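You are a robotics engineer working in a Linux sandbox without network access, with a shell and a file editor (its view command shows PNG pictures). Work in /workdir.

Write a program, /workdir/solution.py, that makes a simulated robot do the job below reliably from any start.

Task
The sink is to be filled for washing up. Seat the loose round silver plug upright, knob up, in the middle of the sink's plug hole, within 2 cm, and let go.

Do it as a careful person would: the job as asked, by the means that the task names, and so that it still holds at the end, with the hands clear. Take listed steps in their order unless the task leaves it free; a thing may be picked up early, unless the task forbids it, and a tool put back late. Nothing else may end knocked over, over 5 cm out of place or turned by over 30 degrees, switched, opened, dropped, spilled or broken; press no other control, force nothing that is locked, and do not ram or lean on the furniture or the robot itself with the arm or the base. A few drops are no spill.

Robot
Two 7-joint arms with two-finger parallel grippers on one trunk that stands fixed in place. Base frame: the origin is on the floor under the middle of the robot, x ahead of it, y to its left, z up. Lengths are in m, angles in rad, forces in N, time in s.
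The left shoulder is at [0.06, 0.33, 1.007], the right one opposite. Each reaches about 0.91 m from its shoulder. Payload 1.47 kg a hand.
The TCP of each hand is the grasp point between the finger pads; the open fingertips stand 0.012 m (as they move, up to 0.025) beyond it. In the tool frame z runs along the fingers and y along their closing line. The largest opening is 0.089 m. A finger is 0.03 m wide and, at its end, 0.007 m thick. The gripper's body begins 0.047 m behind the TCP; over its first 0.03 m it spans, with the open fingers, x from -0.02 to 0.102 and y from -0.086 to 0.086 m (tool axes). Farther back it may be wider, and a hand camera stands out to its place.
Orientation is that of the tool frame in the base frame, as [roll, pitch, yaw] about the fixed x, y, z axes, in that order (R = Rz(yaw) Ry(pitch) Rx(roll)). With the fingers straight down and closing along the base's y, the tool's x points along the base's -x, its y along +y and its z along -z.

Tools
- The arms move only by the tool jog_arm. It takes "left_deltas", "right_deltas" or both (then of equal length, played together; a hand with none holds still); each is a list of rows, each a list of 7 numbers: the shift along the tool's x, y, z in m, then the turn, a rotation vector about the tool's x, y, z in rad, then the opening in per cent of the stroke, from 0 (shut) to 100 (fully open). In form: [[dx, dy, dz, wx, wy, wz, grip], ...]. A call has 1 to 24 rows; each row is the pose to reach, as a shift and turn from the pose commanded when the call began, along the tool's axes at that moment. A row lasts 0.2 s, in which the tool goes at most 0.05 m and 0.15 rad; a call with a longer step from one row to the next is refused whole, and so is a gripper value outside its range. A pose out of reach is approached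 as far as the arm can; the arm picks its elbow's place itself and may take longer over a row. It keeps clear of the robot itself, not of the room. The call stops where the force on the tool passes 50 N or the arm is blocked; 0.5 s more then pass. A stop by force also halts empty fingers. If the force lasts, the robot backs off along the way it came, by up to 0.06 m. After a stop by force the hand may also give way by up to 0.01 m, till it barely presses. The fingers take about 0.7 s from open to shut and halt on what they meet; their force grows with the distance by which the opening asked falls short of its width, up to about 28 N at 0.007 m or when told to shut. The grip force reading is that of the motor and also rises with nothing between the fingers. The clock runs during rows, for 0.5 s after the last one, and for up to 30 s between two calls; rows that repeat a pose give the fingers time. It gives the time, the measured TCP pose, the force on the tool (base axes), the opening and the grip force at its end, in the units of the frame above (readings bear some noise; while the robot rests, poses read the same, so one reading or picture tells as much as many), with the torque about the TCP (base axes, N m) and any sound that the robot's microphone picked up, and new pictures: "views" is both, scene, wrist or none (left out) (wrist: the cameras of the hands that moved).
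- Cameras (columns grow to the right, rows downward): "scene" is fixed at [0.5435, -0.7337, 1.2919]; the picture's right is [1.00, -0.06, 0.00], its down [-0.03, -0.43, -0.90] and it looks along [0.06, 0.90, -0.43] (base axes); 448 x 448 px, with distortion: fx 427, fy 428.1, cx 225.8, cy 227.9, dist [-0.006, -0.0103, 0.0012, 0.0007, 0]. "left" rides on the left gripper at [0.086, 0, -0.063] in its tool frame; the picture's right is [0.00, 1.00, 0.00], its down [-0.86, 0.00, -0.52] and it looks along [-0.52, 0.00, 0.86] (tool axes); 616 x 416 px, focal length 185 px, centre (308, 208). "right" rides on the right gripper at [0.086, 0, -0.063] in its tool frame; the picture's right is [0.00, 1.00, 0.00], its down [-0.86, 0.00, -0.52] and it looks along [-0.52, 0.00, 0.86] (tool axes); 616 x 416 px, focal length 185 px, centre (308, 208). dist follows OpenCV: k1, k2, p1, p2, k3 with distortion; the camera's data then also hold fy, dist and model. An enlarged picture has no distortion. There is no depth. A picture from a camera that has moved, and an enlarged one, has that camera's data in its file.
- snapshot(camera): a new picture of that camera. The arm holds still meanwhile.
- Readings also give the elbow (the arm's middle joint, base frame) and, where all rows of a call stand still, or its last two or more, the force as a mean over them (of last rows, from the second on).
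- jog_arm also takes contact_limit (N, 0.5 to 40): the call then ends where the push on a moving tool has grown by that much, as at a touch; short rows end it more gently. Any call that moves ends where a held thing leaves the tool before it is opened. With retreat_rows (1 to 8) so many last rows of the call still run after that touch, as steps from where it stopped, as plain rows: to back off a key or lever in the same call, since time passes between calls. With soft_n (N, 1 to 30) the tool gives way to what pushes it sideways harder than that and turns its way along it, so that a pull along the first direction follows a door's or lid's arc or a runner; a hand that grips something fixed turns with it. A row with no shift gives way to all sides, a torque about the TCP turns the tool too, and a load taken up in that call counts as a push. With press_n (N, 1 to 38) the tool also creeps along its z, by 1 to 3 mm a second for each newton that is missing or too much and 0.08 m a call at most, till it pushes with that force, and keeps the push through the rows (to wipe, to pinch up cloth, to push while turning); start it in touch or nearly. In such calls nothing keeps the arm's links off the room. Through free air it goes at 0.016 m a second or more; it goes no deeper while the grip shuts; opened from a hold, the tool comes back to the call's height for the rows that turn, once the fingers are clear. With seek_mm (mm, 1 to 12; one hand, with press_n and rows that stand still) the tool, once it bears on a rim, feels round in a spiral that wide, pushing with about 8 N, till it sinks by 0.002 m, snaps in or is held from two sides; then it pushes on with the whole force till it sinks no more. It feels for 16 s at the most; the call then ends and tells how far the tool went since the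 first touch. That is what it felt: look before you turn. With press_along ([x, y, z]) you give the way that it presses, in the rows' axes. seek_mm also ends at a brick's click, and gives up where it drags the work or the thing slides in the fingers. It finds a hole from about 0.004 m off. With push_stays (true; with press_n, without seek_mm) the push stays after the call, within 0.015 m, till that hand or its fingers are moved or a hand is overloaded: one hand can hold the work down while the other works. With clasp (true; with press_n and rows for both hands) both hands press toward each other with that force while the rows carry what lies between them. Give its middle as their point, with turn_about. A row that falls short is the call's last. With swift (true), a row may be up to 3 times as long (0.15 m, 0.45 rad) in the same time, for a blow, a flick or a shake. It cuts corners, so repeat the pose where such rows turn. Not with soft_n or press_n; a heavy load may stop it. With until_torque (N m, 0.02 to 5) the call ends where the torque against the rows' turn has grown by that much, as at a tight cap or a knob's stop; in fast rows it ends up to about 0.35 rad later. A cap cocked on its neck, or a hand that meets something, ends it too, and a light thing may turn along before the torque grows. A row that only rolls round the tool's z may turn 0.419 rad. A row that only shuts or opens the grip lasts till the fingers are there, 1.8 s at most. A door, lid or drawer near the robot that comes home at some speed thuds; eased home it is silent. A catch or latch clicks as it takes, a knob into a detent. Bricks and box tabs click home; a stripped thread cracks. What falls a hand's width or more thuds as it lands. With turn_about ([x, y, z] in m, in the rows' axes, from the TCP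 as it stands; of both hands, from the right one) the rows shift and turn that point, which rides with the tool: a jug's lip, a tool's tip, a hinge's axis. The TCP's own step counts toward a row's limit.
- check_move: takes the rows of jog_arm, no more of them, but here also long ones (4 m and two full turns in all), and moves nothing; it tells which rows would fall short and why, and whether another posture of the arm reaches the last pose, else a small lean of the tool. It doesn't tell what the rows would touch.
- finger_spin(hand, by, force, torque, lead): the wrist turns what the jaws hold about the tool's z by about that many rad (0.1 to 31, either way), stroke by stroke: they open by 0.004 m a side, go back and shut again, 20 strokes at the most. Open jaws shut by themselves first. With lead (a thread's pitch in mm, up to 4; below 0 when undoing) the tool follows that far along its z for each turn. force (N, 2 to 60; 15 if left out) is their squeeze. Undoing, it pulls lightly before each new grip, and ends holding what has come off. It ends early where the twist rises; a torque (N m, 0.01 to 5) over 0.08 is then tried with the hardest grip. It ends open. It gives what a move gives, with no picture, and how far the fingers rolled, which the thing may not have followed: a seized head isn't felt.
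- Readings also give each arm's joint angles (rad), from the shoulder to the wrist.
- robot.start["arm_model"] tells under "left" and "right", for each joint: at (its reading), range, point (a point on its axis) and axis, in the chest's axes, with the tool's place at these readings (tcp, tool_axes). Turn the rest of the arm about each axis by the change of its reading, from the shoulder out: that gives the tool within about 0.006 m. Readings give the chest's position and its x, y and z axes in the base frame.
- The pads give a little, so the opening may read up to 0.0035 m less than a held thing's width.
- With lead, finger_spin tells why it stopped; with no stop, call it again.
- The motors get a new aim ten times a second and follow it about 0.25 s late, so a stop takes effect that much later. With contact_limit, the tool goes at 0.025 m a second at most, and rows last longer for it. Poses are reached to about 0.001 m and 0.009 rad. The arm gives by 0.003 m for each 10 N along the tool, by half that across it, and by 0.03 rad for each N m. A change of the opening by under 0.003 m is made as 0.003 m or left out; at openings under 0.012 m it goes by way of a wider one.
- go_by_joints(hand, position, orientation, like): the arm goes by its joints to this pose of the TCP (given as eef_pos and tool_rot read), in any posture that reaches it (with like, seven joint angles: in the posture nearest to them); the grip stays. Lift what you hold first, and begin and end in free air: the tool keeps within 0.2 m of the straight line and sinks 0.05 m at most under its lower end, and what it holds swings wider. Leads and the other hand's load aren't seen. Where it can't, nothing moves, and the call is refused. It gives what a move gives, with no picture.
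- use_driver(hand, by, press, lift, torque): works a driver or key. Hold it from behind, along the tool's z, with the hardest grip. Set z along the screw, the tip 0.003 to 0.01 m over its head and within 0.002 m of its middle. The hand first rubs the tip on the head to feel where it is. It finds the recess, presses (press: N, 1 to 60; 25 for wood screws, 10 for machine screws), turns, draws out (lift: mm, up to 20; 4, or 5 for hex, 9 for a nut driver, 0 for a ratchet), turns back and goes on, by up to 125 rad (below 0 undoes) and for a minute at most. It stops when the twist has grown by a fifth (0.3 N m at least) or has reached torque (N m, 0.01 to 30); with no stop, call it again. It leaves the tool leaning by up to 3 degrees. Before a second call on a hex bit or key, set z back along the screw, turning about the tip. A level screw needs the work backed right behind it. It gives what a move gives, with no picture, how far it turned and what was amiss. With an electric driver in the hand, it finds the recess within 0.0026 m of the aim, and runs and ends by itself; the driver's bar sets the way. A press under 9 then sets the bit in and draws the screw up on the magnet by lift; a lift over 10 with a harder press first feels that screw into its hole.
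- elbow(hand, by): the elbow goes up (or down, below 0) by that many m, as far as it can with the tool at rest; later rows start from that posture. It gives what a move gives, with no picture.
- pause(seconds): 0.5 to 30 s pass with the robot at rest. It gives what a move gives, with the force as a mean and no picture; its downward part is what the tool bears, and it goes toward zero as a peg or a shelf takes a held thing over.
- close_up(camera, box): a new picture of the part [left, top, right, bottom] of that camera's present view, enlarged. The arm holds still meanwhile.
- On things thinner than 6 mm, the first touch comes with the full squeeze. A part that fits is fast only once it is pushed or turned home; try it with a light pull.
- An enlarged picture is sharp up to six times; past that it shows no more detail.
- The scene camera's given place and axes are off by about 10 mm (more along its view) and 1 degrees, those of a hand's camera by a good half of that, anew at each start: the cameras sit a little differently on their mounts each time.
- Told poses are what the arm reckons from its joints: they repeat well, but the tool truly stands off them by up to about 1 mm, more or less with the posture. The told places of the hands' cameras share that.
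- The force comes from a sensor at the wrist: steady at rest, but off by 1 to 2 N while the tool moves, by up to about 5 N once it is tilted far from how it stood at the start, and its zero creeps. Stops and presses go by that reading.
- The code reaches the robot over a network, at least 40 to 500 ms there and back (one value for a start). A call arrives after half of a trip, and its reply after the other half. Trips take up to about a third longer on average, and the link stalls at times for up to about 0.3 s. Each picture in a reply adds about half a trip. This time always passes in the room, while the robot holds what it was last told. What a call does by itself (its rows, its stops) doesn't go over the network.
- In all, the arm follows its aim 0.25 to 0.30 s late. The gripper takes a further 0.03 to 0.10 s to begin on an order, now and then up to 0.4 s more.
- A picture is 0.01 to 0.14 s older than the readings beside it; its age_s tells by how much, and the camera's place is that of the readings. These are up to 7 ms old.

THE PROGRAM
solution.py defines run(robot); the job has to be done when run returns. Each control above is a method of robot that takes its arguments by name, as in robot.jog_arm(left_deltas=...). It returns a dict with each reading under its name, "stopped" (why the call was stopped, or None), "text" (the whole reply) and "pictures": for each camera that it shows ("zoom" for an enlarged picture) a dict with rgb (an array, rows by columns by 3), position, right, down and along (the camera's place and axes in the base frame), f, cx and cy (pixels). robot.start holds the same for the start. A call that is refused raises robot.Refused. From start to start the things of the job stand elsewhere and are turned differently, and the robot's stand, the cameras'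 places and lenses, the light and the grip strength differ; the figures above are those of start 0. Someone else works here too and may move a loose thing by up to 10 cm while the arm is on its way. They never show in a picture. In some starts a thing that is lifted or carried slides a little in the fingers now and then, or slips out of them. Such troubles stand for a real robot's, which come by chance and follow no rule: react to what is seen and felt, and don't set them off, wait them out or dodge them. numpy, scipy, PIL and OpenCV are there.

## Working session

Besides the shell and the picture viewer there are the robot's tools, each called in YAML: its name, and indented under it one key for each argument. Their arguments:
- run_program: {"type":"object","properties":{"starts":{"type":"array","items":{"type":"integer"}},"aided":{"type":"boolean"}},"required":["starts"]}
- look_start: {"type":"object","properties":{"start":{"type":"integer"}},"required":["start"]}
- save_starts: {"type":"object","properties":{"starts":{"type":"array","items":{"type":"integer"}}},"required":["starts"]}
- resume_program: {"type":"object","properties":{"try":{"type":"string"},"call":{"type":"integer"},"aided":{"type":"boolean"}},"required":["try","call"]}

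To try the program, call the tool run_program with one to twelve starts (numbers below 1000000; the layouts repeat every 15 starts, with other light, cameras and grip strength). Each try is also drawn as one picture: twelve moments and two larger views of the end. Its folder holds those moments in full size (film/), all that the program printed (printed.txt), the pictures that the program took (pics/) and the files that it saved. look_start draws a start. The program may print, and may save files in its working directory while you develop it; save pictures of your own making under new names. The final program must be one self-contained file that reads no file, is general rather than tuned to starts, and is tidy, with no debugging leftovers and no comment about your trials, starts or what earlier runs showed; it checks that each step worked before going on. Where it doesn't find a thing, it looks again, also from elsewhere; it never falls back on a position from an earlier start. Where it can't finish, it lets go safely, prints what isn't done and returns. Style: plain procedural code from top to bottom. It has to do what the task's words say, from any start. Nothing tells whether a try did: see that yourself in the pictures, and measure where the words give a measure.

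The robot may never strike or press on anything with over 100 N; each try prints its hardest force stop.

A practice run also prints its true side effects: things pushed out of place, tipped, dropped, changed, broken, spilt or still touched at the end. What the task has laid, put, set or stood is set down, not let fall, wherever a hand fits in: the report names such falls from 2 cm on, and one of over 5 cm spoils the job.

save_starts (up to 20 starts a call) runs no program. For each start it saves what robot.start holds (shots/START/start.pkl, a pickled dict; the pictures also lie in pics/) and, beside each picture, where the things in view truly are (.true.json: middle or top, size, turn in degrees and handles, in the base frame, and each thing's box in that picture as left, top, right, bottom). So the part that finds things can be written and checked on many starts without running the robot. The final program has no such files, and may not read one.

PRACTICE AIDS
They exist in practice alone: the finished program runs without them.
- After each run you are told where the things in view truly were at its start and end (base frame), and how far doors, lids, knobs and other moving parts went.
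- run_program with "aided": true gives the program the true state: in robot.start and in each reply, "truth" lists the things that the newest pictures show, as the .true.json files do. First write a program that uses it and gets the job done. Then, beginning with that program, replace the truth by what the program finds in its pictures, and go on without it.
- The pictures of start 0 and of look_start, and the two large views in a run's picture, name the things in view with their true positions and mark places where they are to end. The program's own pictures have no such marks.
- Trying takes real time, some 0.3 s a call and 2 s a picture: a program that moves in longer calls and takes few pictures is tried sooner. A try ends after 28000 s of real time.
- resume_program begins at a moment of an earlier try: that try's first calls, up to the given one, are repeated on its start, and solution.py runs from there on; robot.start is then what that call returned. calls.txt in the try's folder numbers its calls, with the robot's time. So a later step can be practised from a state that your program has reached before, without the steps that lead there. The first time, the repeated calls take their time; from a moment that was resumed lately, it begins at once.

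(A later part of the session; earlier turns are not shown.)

View /workdir/runs/023_start50/film.png

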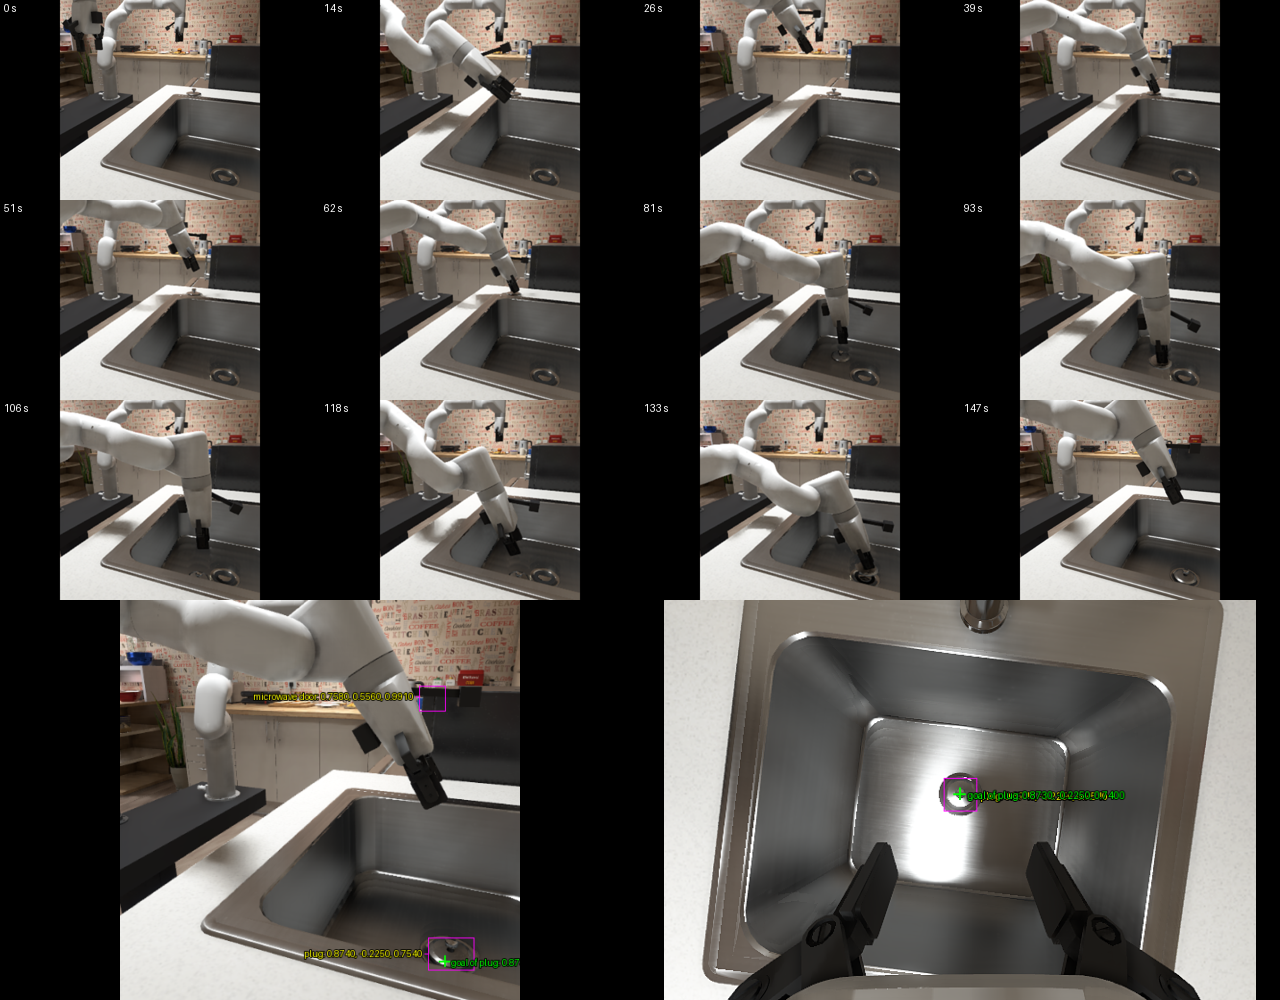

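run_program:
  starts: [61,62,63,64,65,66,67,68,69,70,71,72]

```text
start 61: the program ran to its end; ended at 61 s after 33 calls; force stops 0; side effects: none; picture: runs/024_start61/film.png
truly, at the start (base frame, m): plug middle [0.655, 0.019, 0.925], turned 0.0 degrees; kitchen sink plug hole top [0.823, -0.275, 0.74], turned -90.0 degrees; microwave power dial middle [0.68, 0.276, 1.044], turned to 180.0 degrees (shut 0.0, open 180.0); microwave timer dial middle [0.68, 0.276, 0.947], turned to -0.0 degrees (shut 0.0, open 300.0)
truly, at the end (base frame, m): plug middle [0.825, -0.275, 0.755], turned -28.0 degrees; kitchen sink plug hole top [0.823, -0.275, 0.74], turned -90.0 degrees; microwave door middle [0.708, 0.506, 0.991], turned to 0.0 degrees (shut 0.0, open 100.0); microwave timer dial middle [0.68, 0.276, 0.947], turned to -0.0 degrees (shut 0.0, open 300.0)
truly, parts that move: microwave power dial turns from 0 (shut) to 180 (open) degrees: 180 at the start, 180 to 180 on the way, 180 at the end; microwave timer dial turns from 0 (shut) to 300 (open) degrees: -0 at the start, -0 to -0 on the way, -0 at the end; microwave door turns from 0 (shut) to 100 (open) degrees: 0 at the start, 0 to 0 on the way, 0 at the end; tap spout turns from 0 (shut) to 60 (open) degrees: 60 at the start, 60 to 60 on the way, 60 at the end; tap lever turns from 0 (shut) to 40 (open) degrees: 0 at the start, 0 to 0 on the way, 0 at the end
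Done: the plug stands knob up, 1 mm from the middle of the plug hole.

start 62: the program ran to its end; ended at 49 s after 33 calls; force stops 0; side effects: none; picture: runs/024_start62/film.png
truly, at the start (base frame, m): plug middle [0.655, 0.069, 0.925], turned 0.0 degrees; kitchen sink plug hole top [0.823, -0.225, 0.74], turned -90.0 degrees; microwave power dial middle [0.68, 0.326, 1.044], turned to 180.0 degrees (shut 0.0, open 180.0); microwave timer dial middle [0.68, 0.326, 0.947], turned to -0.0 degrees (shut 0.0, open 300.0)
truly, at the end (base frame, m): plug middle [0.825, -0.226, 0.755], turned -29.0 degrees; kitchen sink plug hole top [0.823, -0.225, 0.74], turned -90.0 degrees; microwave power dial middle [0.68, 0.326, 1.044], turned to 180.0 degrees (shut 0.0, open 180.0); tub of dish soap middle [0.747, -0.605, 0.932], turned 0.0 degrees; microwave timer dial middle [0.68, 0.326, 0.947], turned to -0.0 degrees (shut 0.0, open 300.0); microwave door middle [0.708, 0.556, 0.991], turned to 0.0 degrees (shut 0.0, open 100.0)
truly, parts that move: microwave power dial turns from 0 (shut) to 180 (open) degrees: 180 at the start, 180 to 180 on the way, 180 at the end; microwave timer dial turns from 0 (shut) to 300 (open) degrees: -0 at the start, -0 to -0 on the way, -0 at the end; microwave door turns from 0 (shut) to 100 (open) degrees: 0 at the start, 0 to 0 on the way, 0 at the end; tap spout turns from 0 (shut) to 60 (open) degrees: 60 at the start, 60 to 60 on the way, 60 at the end; tap lever turns from 0 (shut) to 40 (open) degrees: 0 at the start, 0 to 0 on the way, 0 at the end
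Done: the plug stands knob up, 1 mm from the middle of the plug hole.

start 63: the program ran to its end; ended at 54 s after 33 calls; force stops 0; side effects: none; picture: runs/024_start63/film.png
truly, at the start (base frame, m): plug middle [0.655, 0.019, 0.925], turned 0.0 degrees; kitchen sink plug hole top [0.823, -0.275, 0.74], turned -90.0 degrees; microwave power dial middle [0.68, 0.276, 1.044], turned to 180.0 degrees (shut 0.0, open 180.0); microwave timer dial middle [0.68, 0.276, 0.947], turned to -0.0 degrees (shut 0.0, open 300.0)
truly, at the end (base frame, m): plug middle [0.822, -0.275, 0.754], turned -30.0 degrees; kitchen sink plug hole top [0.823, -0.275, 0.74], turned -90.0 degrees; tap spout middle [0.989, -0.342, 1.182], turned to 60.0 degrees (shut 0.0, open 60.0); microwave power dial middle [0.68, 0.276, 1.044], turned to 180.0 degrees (shut 0.0, open 180.0); microwave door middle [0.708, 0.506, 0.991], turned to 0.0 degrees (shut 0.0, open 100.0)
truly, parts that move: microwave power dial turns from 0 (shut) to 180 (open) degrees: 180 at the start, 180 to 180 on the way, 180 at the end; microwave timer dial turns from 0 (shut) to 300 (open) degrees: -0 at the start, -0 to -0 on the way, -0 at the end; microwave door turns from 0 (shut) to 100 (open) degrees: 0 at the start, 0 to 0 on the way, 0 at the end; tap spout turns from 0 (shut) to 60 (open) degrees: 60 at the start, 60 to 60 on the way, 60 at the end; tap lever turns from 0 (shut) to 40 (open) degrees: 0 at the start, 0 to 0 on the way, 0 at the end
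Done: the plug stands knob up, 2 mm from the middle of the plug hole.

start 64: the program ran to its end; ended at 121 s after 72 calls; force stops 0; side effects: none; picture: runs/024_start64/film.png
truly, at the start (base frame, m): plug middle [0.655, 0.019, 0.925], turned 0.0 degrees; kitchen sink plug hole top [0.823, -0.275, 0.74], turned -90.0 degrees; microwave door middle [0.708, 0.506, 0.991], turned to 0.0 degrees (shut 0.0, open 100.0); microwave power dial middle [0.68, 0.276, 1.044], turned to 180.0 degrees (shut 0.0, open 180.0); microwave timer dial middle [0.68, 0.276, 0.947], turned to -0.0 degrees (shut 0.0, open 300.0)
truly, at the end (base frame, m): plug middle [0.826, -0.275, 0.753], turned 77.0 degrees; kitchen sink plug hole top [0.823, -0.275, 0.74], turned -90.0 degrees; tap lever middle [1.028, -0.335, 0.982], turned to 0.0 degrees (shut 0.0, open 40.0); tap spout middle [0.989, -0.342, 1.182], turned to 60.0 degrees (shut 0.0, open 60.0); microwave door middle [0.708, 0.506, 0.991], turned to 0.0 degrees (shut 0.0, open 100.0); microwave power dial middle [0.68, 0.276, 1.044], turned to 180.0 degrees (shut 0.0, open 180.0); microwave timer dial middle [0.68, 0.276, 0.947], turned to -0.0 degrees (shut 0.0, open 300.0)
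truly, parts that move: microwave door turns from 0 (shut) to 100 (open) degrees: 0 at the start, 0 to 0 on the way, 0 at the end; microwave power dial turns from 0 (shut) to 180 (open) degrees: 180 at the start, 180 to 180 on the way, 180 at the end; microwave timer dial turns from 0 (shut) to 300 (open) degrees: -0 at the start, -0 to -0 on the way, -0 at the end; tap lever turns from 0 (shut) to 40 (open) degrees: 0 at the start, 0 to 0 on the way, 0 at the end; tap spout turns from 0 (shut) to 60 (open) degrees: 60 at the start, 60 to 60 on the way, 60 at the end; left sink unit sink cupboard door turns from 0 (shut) to 94 (open) degrees: 0 at the start, 0 to 0 on the way, 0 at the end
The plug slipped from the fingers; looking again.
The plug slipped from the fingers; looking again.
The plug slipped from the fingers; looking again.
Done: the plug stands knob up, 2 mm from the middle of the plug hole.

start 65: the program ran to its end; ended at 65 s after 34 calls; force stops 0; side effects: none; picture: runs/024_start65/film.png
truly, at the start (base frame, m): plug middle [0.705, 0.069, 0.925], turned 0.0 degrees; kitchen sink plug hole top [0.873, -0.225, 0.74], turned -90.0 degrees; microwave power dial middle [0.73, 0.326, 1.044], turned to 180.0 degrees (shut 0.0, open 180.0); microwave timer dial middle [0.73, 0.326, 0.947], turned to -0.0 degrees (shut 0.0, open 300.0)
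truly, at the end (base frame, m): plug middle [0.874, -0.225, 0.755], turned -25.0 degrees; kitchen sink plug hole top [0.873, -0.225, 0.74], turned -90.0 degrees; tap lever middle [1.078, -0.285, 0.982], turned to 0.0 degrees (shut 0.0, open 40.0); tap spout middle [1.039, -0.292, 1.182], turned to 60.0 degrees (shut 0.0, open 60.0); microwave power dial middle [0.73, 0.326, 1.044], turned to 180.0 degrees (shut 0.0, open 180.0); microwave timer dial middle [0.73, 0.326, 0.947], turned to -0.0 degrees (shut 0.0, open 300.0)
truly, parts that move: microwave power dial turns from 0 (shut) to 180 (open) degrees: 180 at the start, 180 to 180 on the way, 180 at the end; microwave timer dial turns from 0 (shut) to 300 (open) degrees: -0 at the start, -0 to -0 on the way, -0 at the end; tap lever turns from 0 (shut) to 40 (open) degrees: 0 at the start, 0 to 0 on the way, 0 at the end; tap spout turns from 0 (shut) to 60 (open) degrees: 60 at the start, 60 to 60 on the way, 60 at the end
Done: the plug stands knob up, 1 mm from the middle of the plug hole.

start 66: the program ran to its end; ended at 53 s after 32 calls; force stops 0; side effects: none; picture: runs/024_start66/film.png
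truly, at the start (base frame, m): plug middle [0.655, 0.069, 0.925], turned 0.0 degrees; kitchen sink plug hole top [0.823, -0.225, 0.74], turned -90.0 degrees; microwave door middle [0.708, 0.556, 0.991], turned to 0.0 degrees (shut 0.0, open 100.0); microwave power dial middle [0.68, 0.326, 1.044], turned to 180.0 degrees (shut 0.0, open 180.0); microwave timer dial middle [0.68, 0.326, 0.947], turned to -0.0 degrees (shut 0.0, open 300.0)
truly, at the end (base frame, m): plug middle [0.822, -0.225, 0.755], turned -28.0 degrees; kitchen sink plug hole top [0.823, -0.225, 0.74], turned -90.0 degrees; microwave door middle [0.708, 0.556, 0.991], turned to 0.0 degrees (shut 0.0, open 100.0); microwave power dial middle [0.68, 0.326, 1.044], turned to 180.0 degrees (shut 0.0, open 180.0); tub of dish soap middle [0.851, -0.605, 0.932], turned 0.0 degrees; microwave timer dial middle [0.68, 0.326, 0.947], turned to -0.0 degrees (shut 0.0, open 300.0)
truly, parts that move: microwave door turns from 0 (shut) to 100 (open) degrees: 0 at the start, 0 to 0 on the way, 0 at the end; microwave power dial turns from 0 (shut) to 180 (open) degrees: 180 at the start, 180 to 180 on the way, 180 at the end; microwave timer dial turns from 0 (shut) to 300 (open) degrees: -0 at the start, -0 to -0 on the way, -0 at the end; tap spout turns from 0 (shut) to 60 (open) degrees: 60 at the start, 60 to 60 on the way, 60 at the end; tap lever turns from 0 (shut) to 40 (open) degrees: 0 at the start, 0 to 0 on the way, 0 at the end
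Done: the plug stands knob up, 2 mm from the middle of the plug hole.

start 67: the program ran to its end; ended at 61 s after 33 calls; force stops 0; side effects: none; picture: runs/024_start67/film.png
truly, at the start (base frame, m): plug middle [0.655, 0.069, 0.925], turned 0.0 degrees; kitchen sink plug hole top [0.823, -0.225, 0.74], turned -90.0 degrees; microwave power dial middle [0.68, 0.326, 1.044], turned to 180.0 degrees (shut 0.0, open 180.0)
truly, at the end (base frame, m): plug middle [0.823, -0.226, 0.755], turned -27.0 degrees; kitchen sink plug hole top [0.823, -0.225, 0.74], turned -90.0 degrees; tap spout middle [0.989, -0.292, 1.182], turned to 60.0 degrees (shut 0.0, open 60.0); microwave timer dial middle [0.68, 0.326, 0.947], turned to -0.0 degrees (shut 0.0, open 300.0); microwave door middle [0.708, 0.556, 0.991], turned to 0.0 degrees (shut 0.0, open 100.0)
truly, parts that move: microwave power dial turns from 0 (shut) to 180 (open) degrees: 180 at the start, 180 to 180 on the way, 180 at the end; microwave timer dial turns from 0 (shut) to 300 (open) degrees: -0 at the start, -0 to -0 on the way, -0 at the end; microwave door turns from 0 (shut) to 100 (open) degrees: 0 at the start, 0 to 0 on the way, 0 at the end; tap spout turns from 0 (shut) to 60 (open) degrees: 60 at the start, 60 to 60 on the way, 60 at the end; tap lever turns from 0 (shut) to 40 (open) degrees: 0 at the start, 0 to 0 on the way, 0 at the end
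Done: the plug stands knob up, 2 mm from the middle of the plug hole.

start 68: the program ran to its end; ended at 58 s after 34 calls; force stops 0; side effects: none; picture: runs/024_start68/film.png
truly, at the start (base frame, m): plug middle [0.705, 0.069, 0.925], turned 0.0 degrees; kitchen sink plug hole top [0.873, -0.225, 0.74], turned -90.0 degrees; microwave door middle [0.758, 0.556, 0.991], turned to 0.0 degrees (shut 0.0, open 100.0); microwave power dial middle [0.73, 0.326, 1.044], turned to 180.0 degrees (shut 0.0, open 180.0)
truly, at the end (base frame, m): plug middle [0.873, -0.224, 0.755], turned -25.0 degrees; kitchen sink plug hole top [0.873, -0.225, 0.74], turned -90.0 degrees; tap lever middle [1.078, -0.285, 0.982], turned to 0.0 degrees (shut 0.0, open 40.0); tap spout middle [1.039, -0.292, 1.182], turned to 60.0 degrees (shut 0.0, open 60.0); microwave door middle [0.758, 0.556, 0.991], turned to 0.0 degrees (shut 0.0, open 100.0)
truly, parts that move: microwave door turns from 0 (shut) to 100 (open) degrees: 0 at the start, 0 to 0 on the way, 0 at the end; microwave power dial turns from 0 (shut) to 180 (open) degrees: 180 at the start, 180 to 180 on the way, 180 at the end; microwave timer dial turns from 0 (shut) to 300 (open) degrees: -0 at the start, -0 to -0 on the way, -0 at the end; tap lever turns from 0 (shut) to 40 (open) degrees: 0 at the start, 0 to 0 on the way, 0 at the end; tap spout turns from 0 (shut) to 60 (open) degrees: 60 at the start, 60 to 60 on the way, 60 at the end
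Done: the plug stands knob up, 2 mm from the middle of the plug hole.

start 69: the program ran to its end; ended at 49 s after 33 calls; force stops 0; side effects: none; picture: runs/024_start69/film.png
truly, at the start (base frame, m): plug middle [0.655, 0.069, 0.925], turned 0.0 degrees; kitchen sink plug hole top [0.823, -0.225, 0.74], turned -90.0 degrees; microwave power dial middle [0.68, 0.326, 1.044], turned to 180.0 degrees (shut 0.0, open 180.0); microwave timer dial middle [0.68, 0.326, 0.947], turned to -0.0 degrees (shut 0.0, open 300.0)
truly, at the end (base frame, m): plug middle [0.825, -0.225, 0.755], turned -27.0 degrees; kitchen sink plug hole top [0.823, -0.225, 0.74], turned -90.0 degrees; tap spout middle [0.989, -0.292, 1.182], turned to 60.0 degrees (shut 0.0, open 60.0); microwave power dial middle [0.68, 0.326, 1.044], turned to 180.0 degrees (shut 0.0, open 180.0); tub of dish soap middle [0.848, -0.605, 0.932], turned 0.0 degrees; microwave timer dial middle [0.68, 0.326, 0.947], turned to -0.0 degrees (shut 0.0, open 300.0); microwave door middle [0.708, 0.556, 0.991], turned to 0.0 degrees (shut 0.0, open 100.0)
truly, parts that move: microwave power dial turns from 0 (shut) to 180 (open) degrees: 180 at the start, 180 to 180 on the way, 180 at the end; microwave timer dial turns from 0 (shut) to 300 (open) degrees: -0 at the start, -0 to -0 on the way, -0 at the end; microwave door turns from 0 (shut) to 100 (open) degrees: 0 at the start, 0 to 0 on the way, 0 at the end; tap spout turns from 0 (shut) to 60 (open) degrees: 60 at the start, 60 to 60 on the way, 60 at the end; tap lever turns from 0 (shut) to 40 (open) degrees: 0 at the start, 0 to 0 on the way, 0 at the end
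Done: the plug stands knob up, 2 mm from the middle of the plug hole.

start 70: the program ran to its end; ended at 122 s after 83 calls; force stops 0; side effects: none; picture: runs/024_start70/film.png
truly, at the start (base frame, m): plug middle [0.655, 0.019, 0.925], turned 0.0 degrees; kitchen sink plug hole top [0.823, -0.275, 0.74], turned -90.0 degrees; microwave power dial middle [0.68, 0.276, 1.044], turned to 180.0 degrees (shut 0.0, open 180.0); microwave timer dial middle [0.68, 0.276, 0.947], turned to -0.0 degrees (shut 0.0, open 300.0)
truly, at the end (base frame, m): plug middle [0.826, -0.274, 0.755], turned 34.0 degrees; kitchen sink plug hole top [0.823, -0.275, 0.74], turned -90.0 degrees; tap spout middle [0.989, -0.342, 1.182], turned to 60.0 degrees (shut 0.0, open 60.0); microwave power dial middle [0.68, 0.276, 1.044], turned to 180.0 degrees (shut 0.0, open 180.0); microwave door middle [0.708, 0.506, 0.991], turned to 0.0 degrees (shut 0.0, open 100.0); tub of dish soap middle [0.818, -0.699, 0.932], turned 0.0 degrees; microwave timer dial middle [0.68, 0.276, 0.947], turned to -0.0 degrees (shut 0.0, open 300.0)
truly, parts that move: microwave power dial turns from 0 (shut) to 180 (open) degrees: 180 at the start, 180 to 180 on the way, 180 at the end; microwave timer dial turns from 0 (shut) to 300 (open) degrees: -0 at the start, -0 to -0 on the way, -0 at the end; microwave door turns from 0 (shut) to 100 (open) degrees: 0 at the start, 0 to 0 on the way, 0 at the end; tap spout turns from 0 (shut) to 60 (open) degrees: 60 at the start, 60 to 60 on the way, 60 at the end; tap lever turns from 0 (shut) to 40 (open) degrees: 0 at the start, 0 to 0 on the way, 0 at the end; left sink unit sink cupboard door turns from 0 (shut)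 to 94 (open) degrees: 0 at the start, 0 to 0 on the way, 0 at the end; right sink unit sink cupboard door turns from 0 (shut) to 94 (open) degrees: 0 at the start, 0 to 0 on the way, 0 at the end
The plug slipped from the fingers; looking again.
The plug slipped from the fingers; looking again.
Done: the plug stands knob up, 4 mm from the middle of the plug hole.

start 71: the program ran to its end; ended at 49 s after 33 calls; force stops 0; side effects: none; picture: runs/024_start71/film.png
truly, at the start (base frame, m): plug middle [0.655, 0.069, 0.925], turned 0.0 degrees; kitchen sink plug hole top [0.823, -0.225, 0.74], turned -90.0 degrees; microwave door middle [0.708, 0.556, 0.991], turned to 0.0 degrees (shut 0.0, open 100.0); microwave power dial middle [0.68, 0.326, 1.044], turned to 180.0 degrees (shut 0.0, open 180.0); microwave timer dial middle [0.68, 0.326, 0.947], turned to -0.0 degrees (shut 0.0, open 300.0)
truly, at the end (base frame, m): plug middle [0.825, -0.225, 0.755], turned -29.0 degrees; kitchen sink plug hole top [0.823, -0.225, 0.74], turned -90.0 degrees; microwave door middle [0.708, 0.556, 0.991], turned to 0.0 degrees (shut 0.0, open 100.0); microwave power dial middle [0.68, 0.326, 1.044], turned to 180.0 degrees (shut 0.0, open 180.0); tub of dish soap middle [0.887, -0.605, 0.932], turned 0.0 degrees; microwave timer dial middle [0.68, 0.326, 0.947], turned to -0.0 degrees (shut 0.0, open 300.0)
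truly, parts that move: microwave door turns from 0 (shut) to 100 (open) degrees: 0 at the start, 0 to 0 on the way, 0 at the end; microwave power dial turns from 0 (shut) to 180 (open) degrees: 180 at the start, 180 to 180 on the way, 180 at the end; microwave timer dial turns from 0 (shut) to 300 (open) degrees: -0 at the start, -0 to -0 on the way, -0 at the end; tap spout turns from 0 (shut) to 60 (open) degrees: 60 at the start, 60 to 60 on the way, 60 at the end; tap lever turns from 0 (shut) to 40 (open) degrees: 0 at the start, 0 to 0 on the way, 0 at the end
Done: the plug stands knob up, 1 mm from the middle of the plug hole.

start 72: the program ran to its end; ended at 57 s after 33 calls; force stops 0; side effects: none; picture: runs/024_start72/film.png
truly, at the start (base frame, m): plug middle [0.655, 0.069, 0.925], turned 0.0 degrees; kitchen sink plug hole top [0.823, -0.225, 0.74], turned -90.0 degrees; microwave power dial middle [0.68, 0.326, 1.044], turned to 180.0 degrees (shut 0.0, open 180.0); microwave timer dial middle [0.68, 0.326, 0.947], turned to -0.0 degrees (shut 0.0, open 300.0)
truly, at the end (base frame, m): plug middle [0.826, -0.226, 0.755], turned -28.0 degrees; kitchen sink plug hole top [0.823, -0.225, 0.74], turned -90.0 degrees; microwave power dial middle [0.68, 0.326, 1.044], turned to 180.0 degrees (shut 0.0, open 180.0); tub of dish soap middle [0.753, -0.605, 0.932], turned 0.0 degrees; microwave timer dial middle [0.68, 0.326, 0.947], turned to -0.0 degrees (shut 0.0, open 300.0); microwave door middle [0.708, 0.556, 0.991], turned to 0.0 degrees (shut 0.0, open 100.0)
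truly, parts that move: microwave power dial turns from 0 (shut) to 180 (open) degrees: 180 at the start, 180 to 180 on the way, 180 at the end; microwave timer dial turns from 0 (shut) to 300 (open) degrees: -0 at the start, -0 to -0 on the way, -0 at the end; microwave door turns from 0 (shut) to 100 (open) degrees: 0 at the start, 0 to 0 on the way, 0 at the end; tap lever turns from 0 (shut) to 40 (open) degrees: 0 at the start, 0 to 0 on the way, 0 at the end; tap spout turns from 0 (shut) to 60 (open) degrees: 60 at the start, 60 to 60 on the way, 60 at the end
Done: the plug stands knob up, 1 mm from the middle of the plug hole.
```

```bash
cd /workdir && cmp solution.py core_v3.py && echo "solution.py is the tested file" && grep -c slipped runs/023_*/printed.txt runs/024_*/printed.txt | grep -v ':0'
```

```text
solution.py is the tested file
runs/023_start50/printed.txt:2
runs/023_start56/printed.txt:1
runs/024_start64/printed.txt:3
runs/024_start70/printed.txt:2
```

View /workdir/runs/024_start64/film.png

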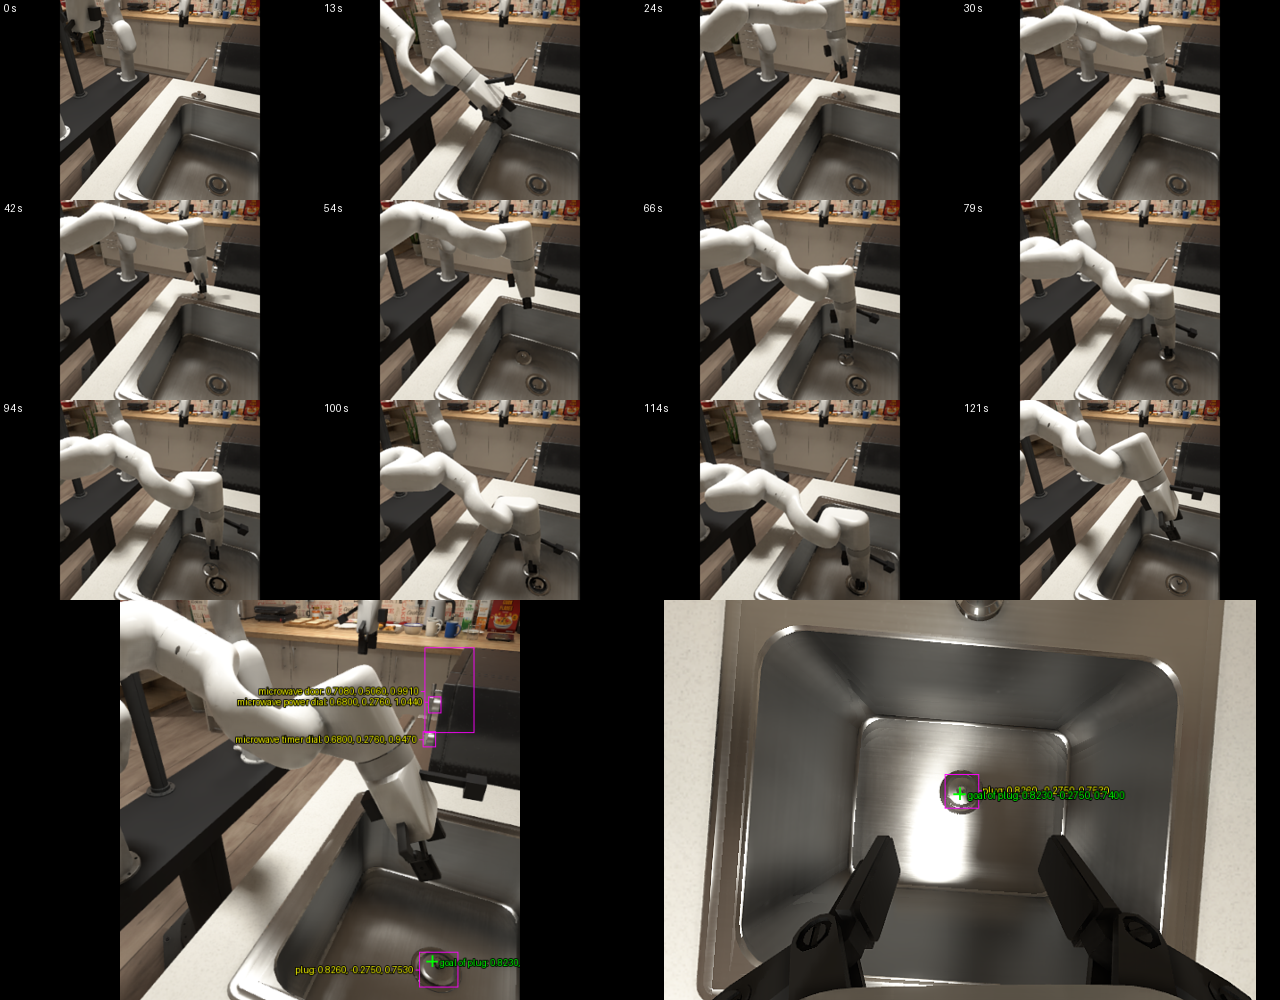

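View /workdir/runs/024_start70/film.png

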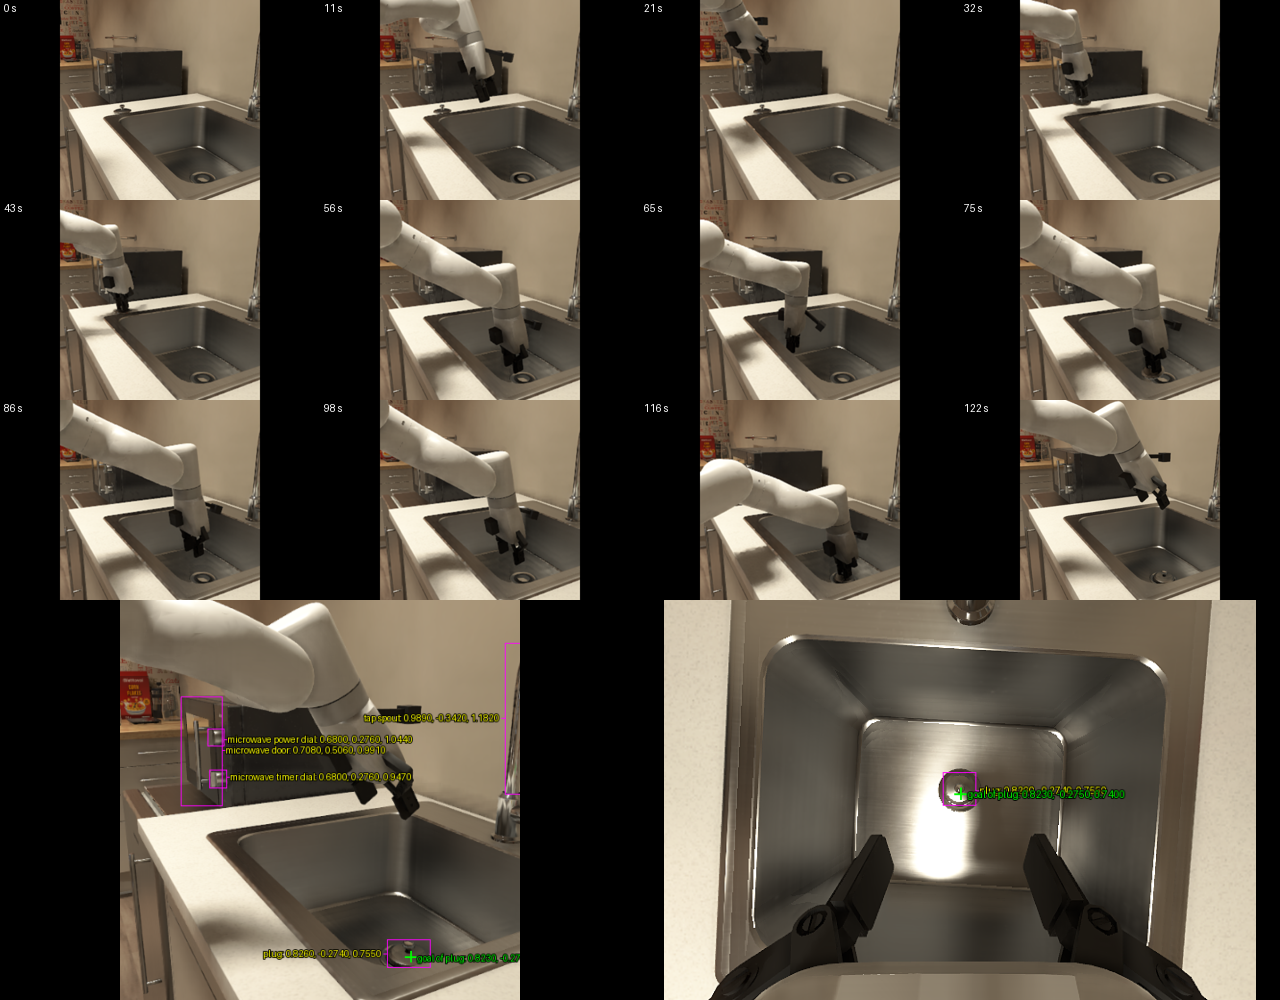

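View /workdir/runs/023_start56/film.png

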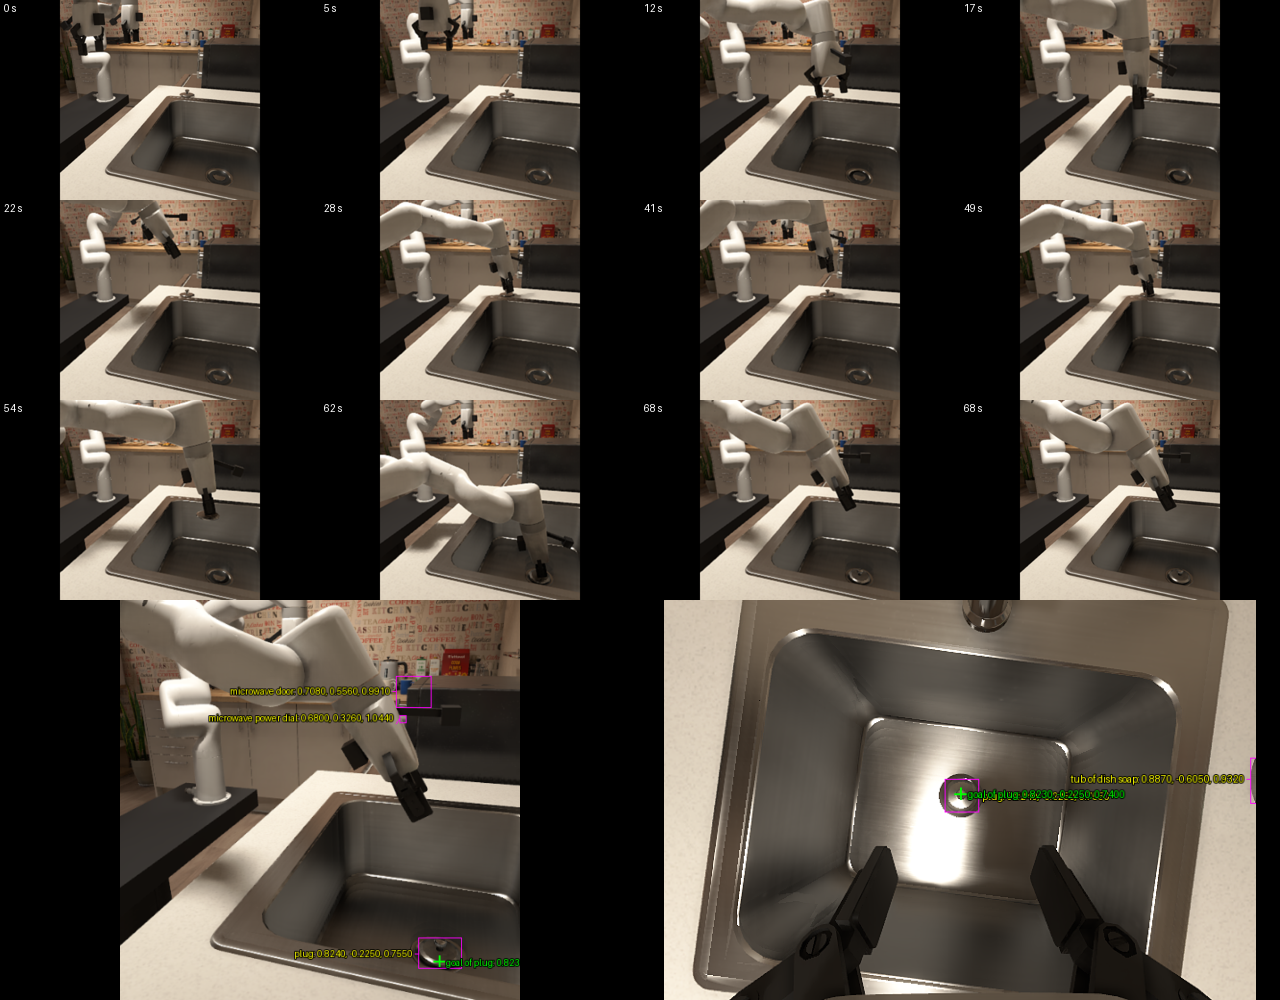

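```bash
cd /workdir && cmp solution.py core_v3.py && echo identical && python -c "import ast;ast.parse(open('solution.py').read());print('parses')" && wc -l solution.py && grep -nE "open\(|pickle|truth|imwrite|\.save\(" solution.py
```

```text
identical
parses
666 solution.py
```

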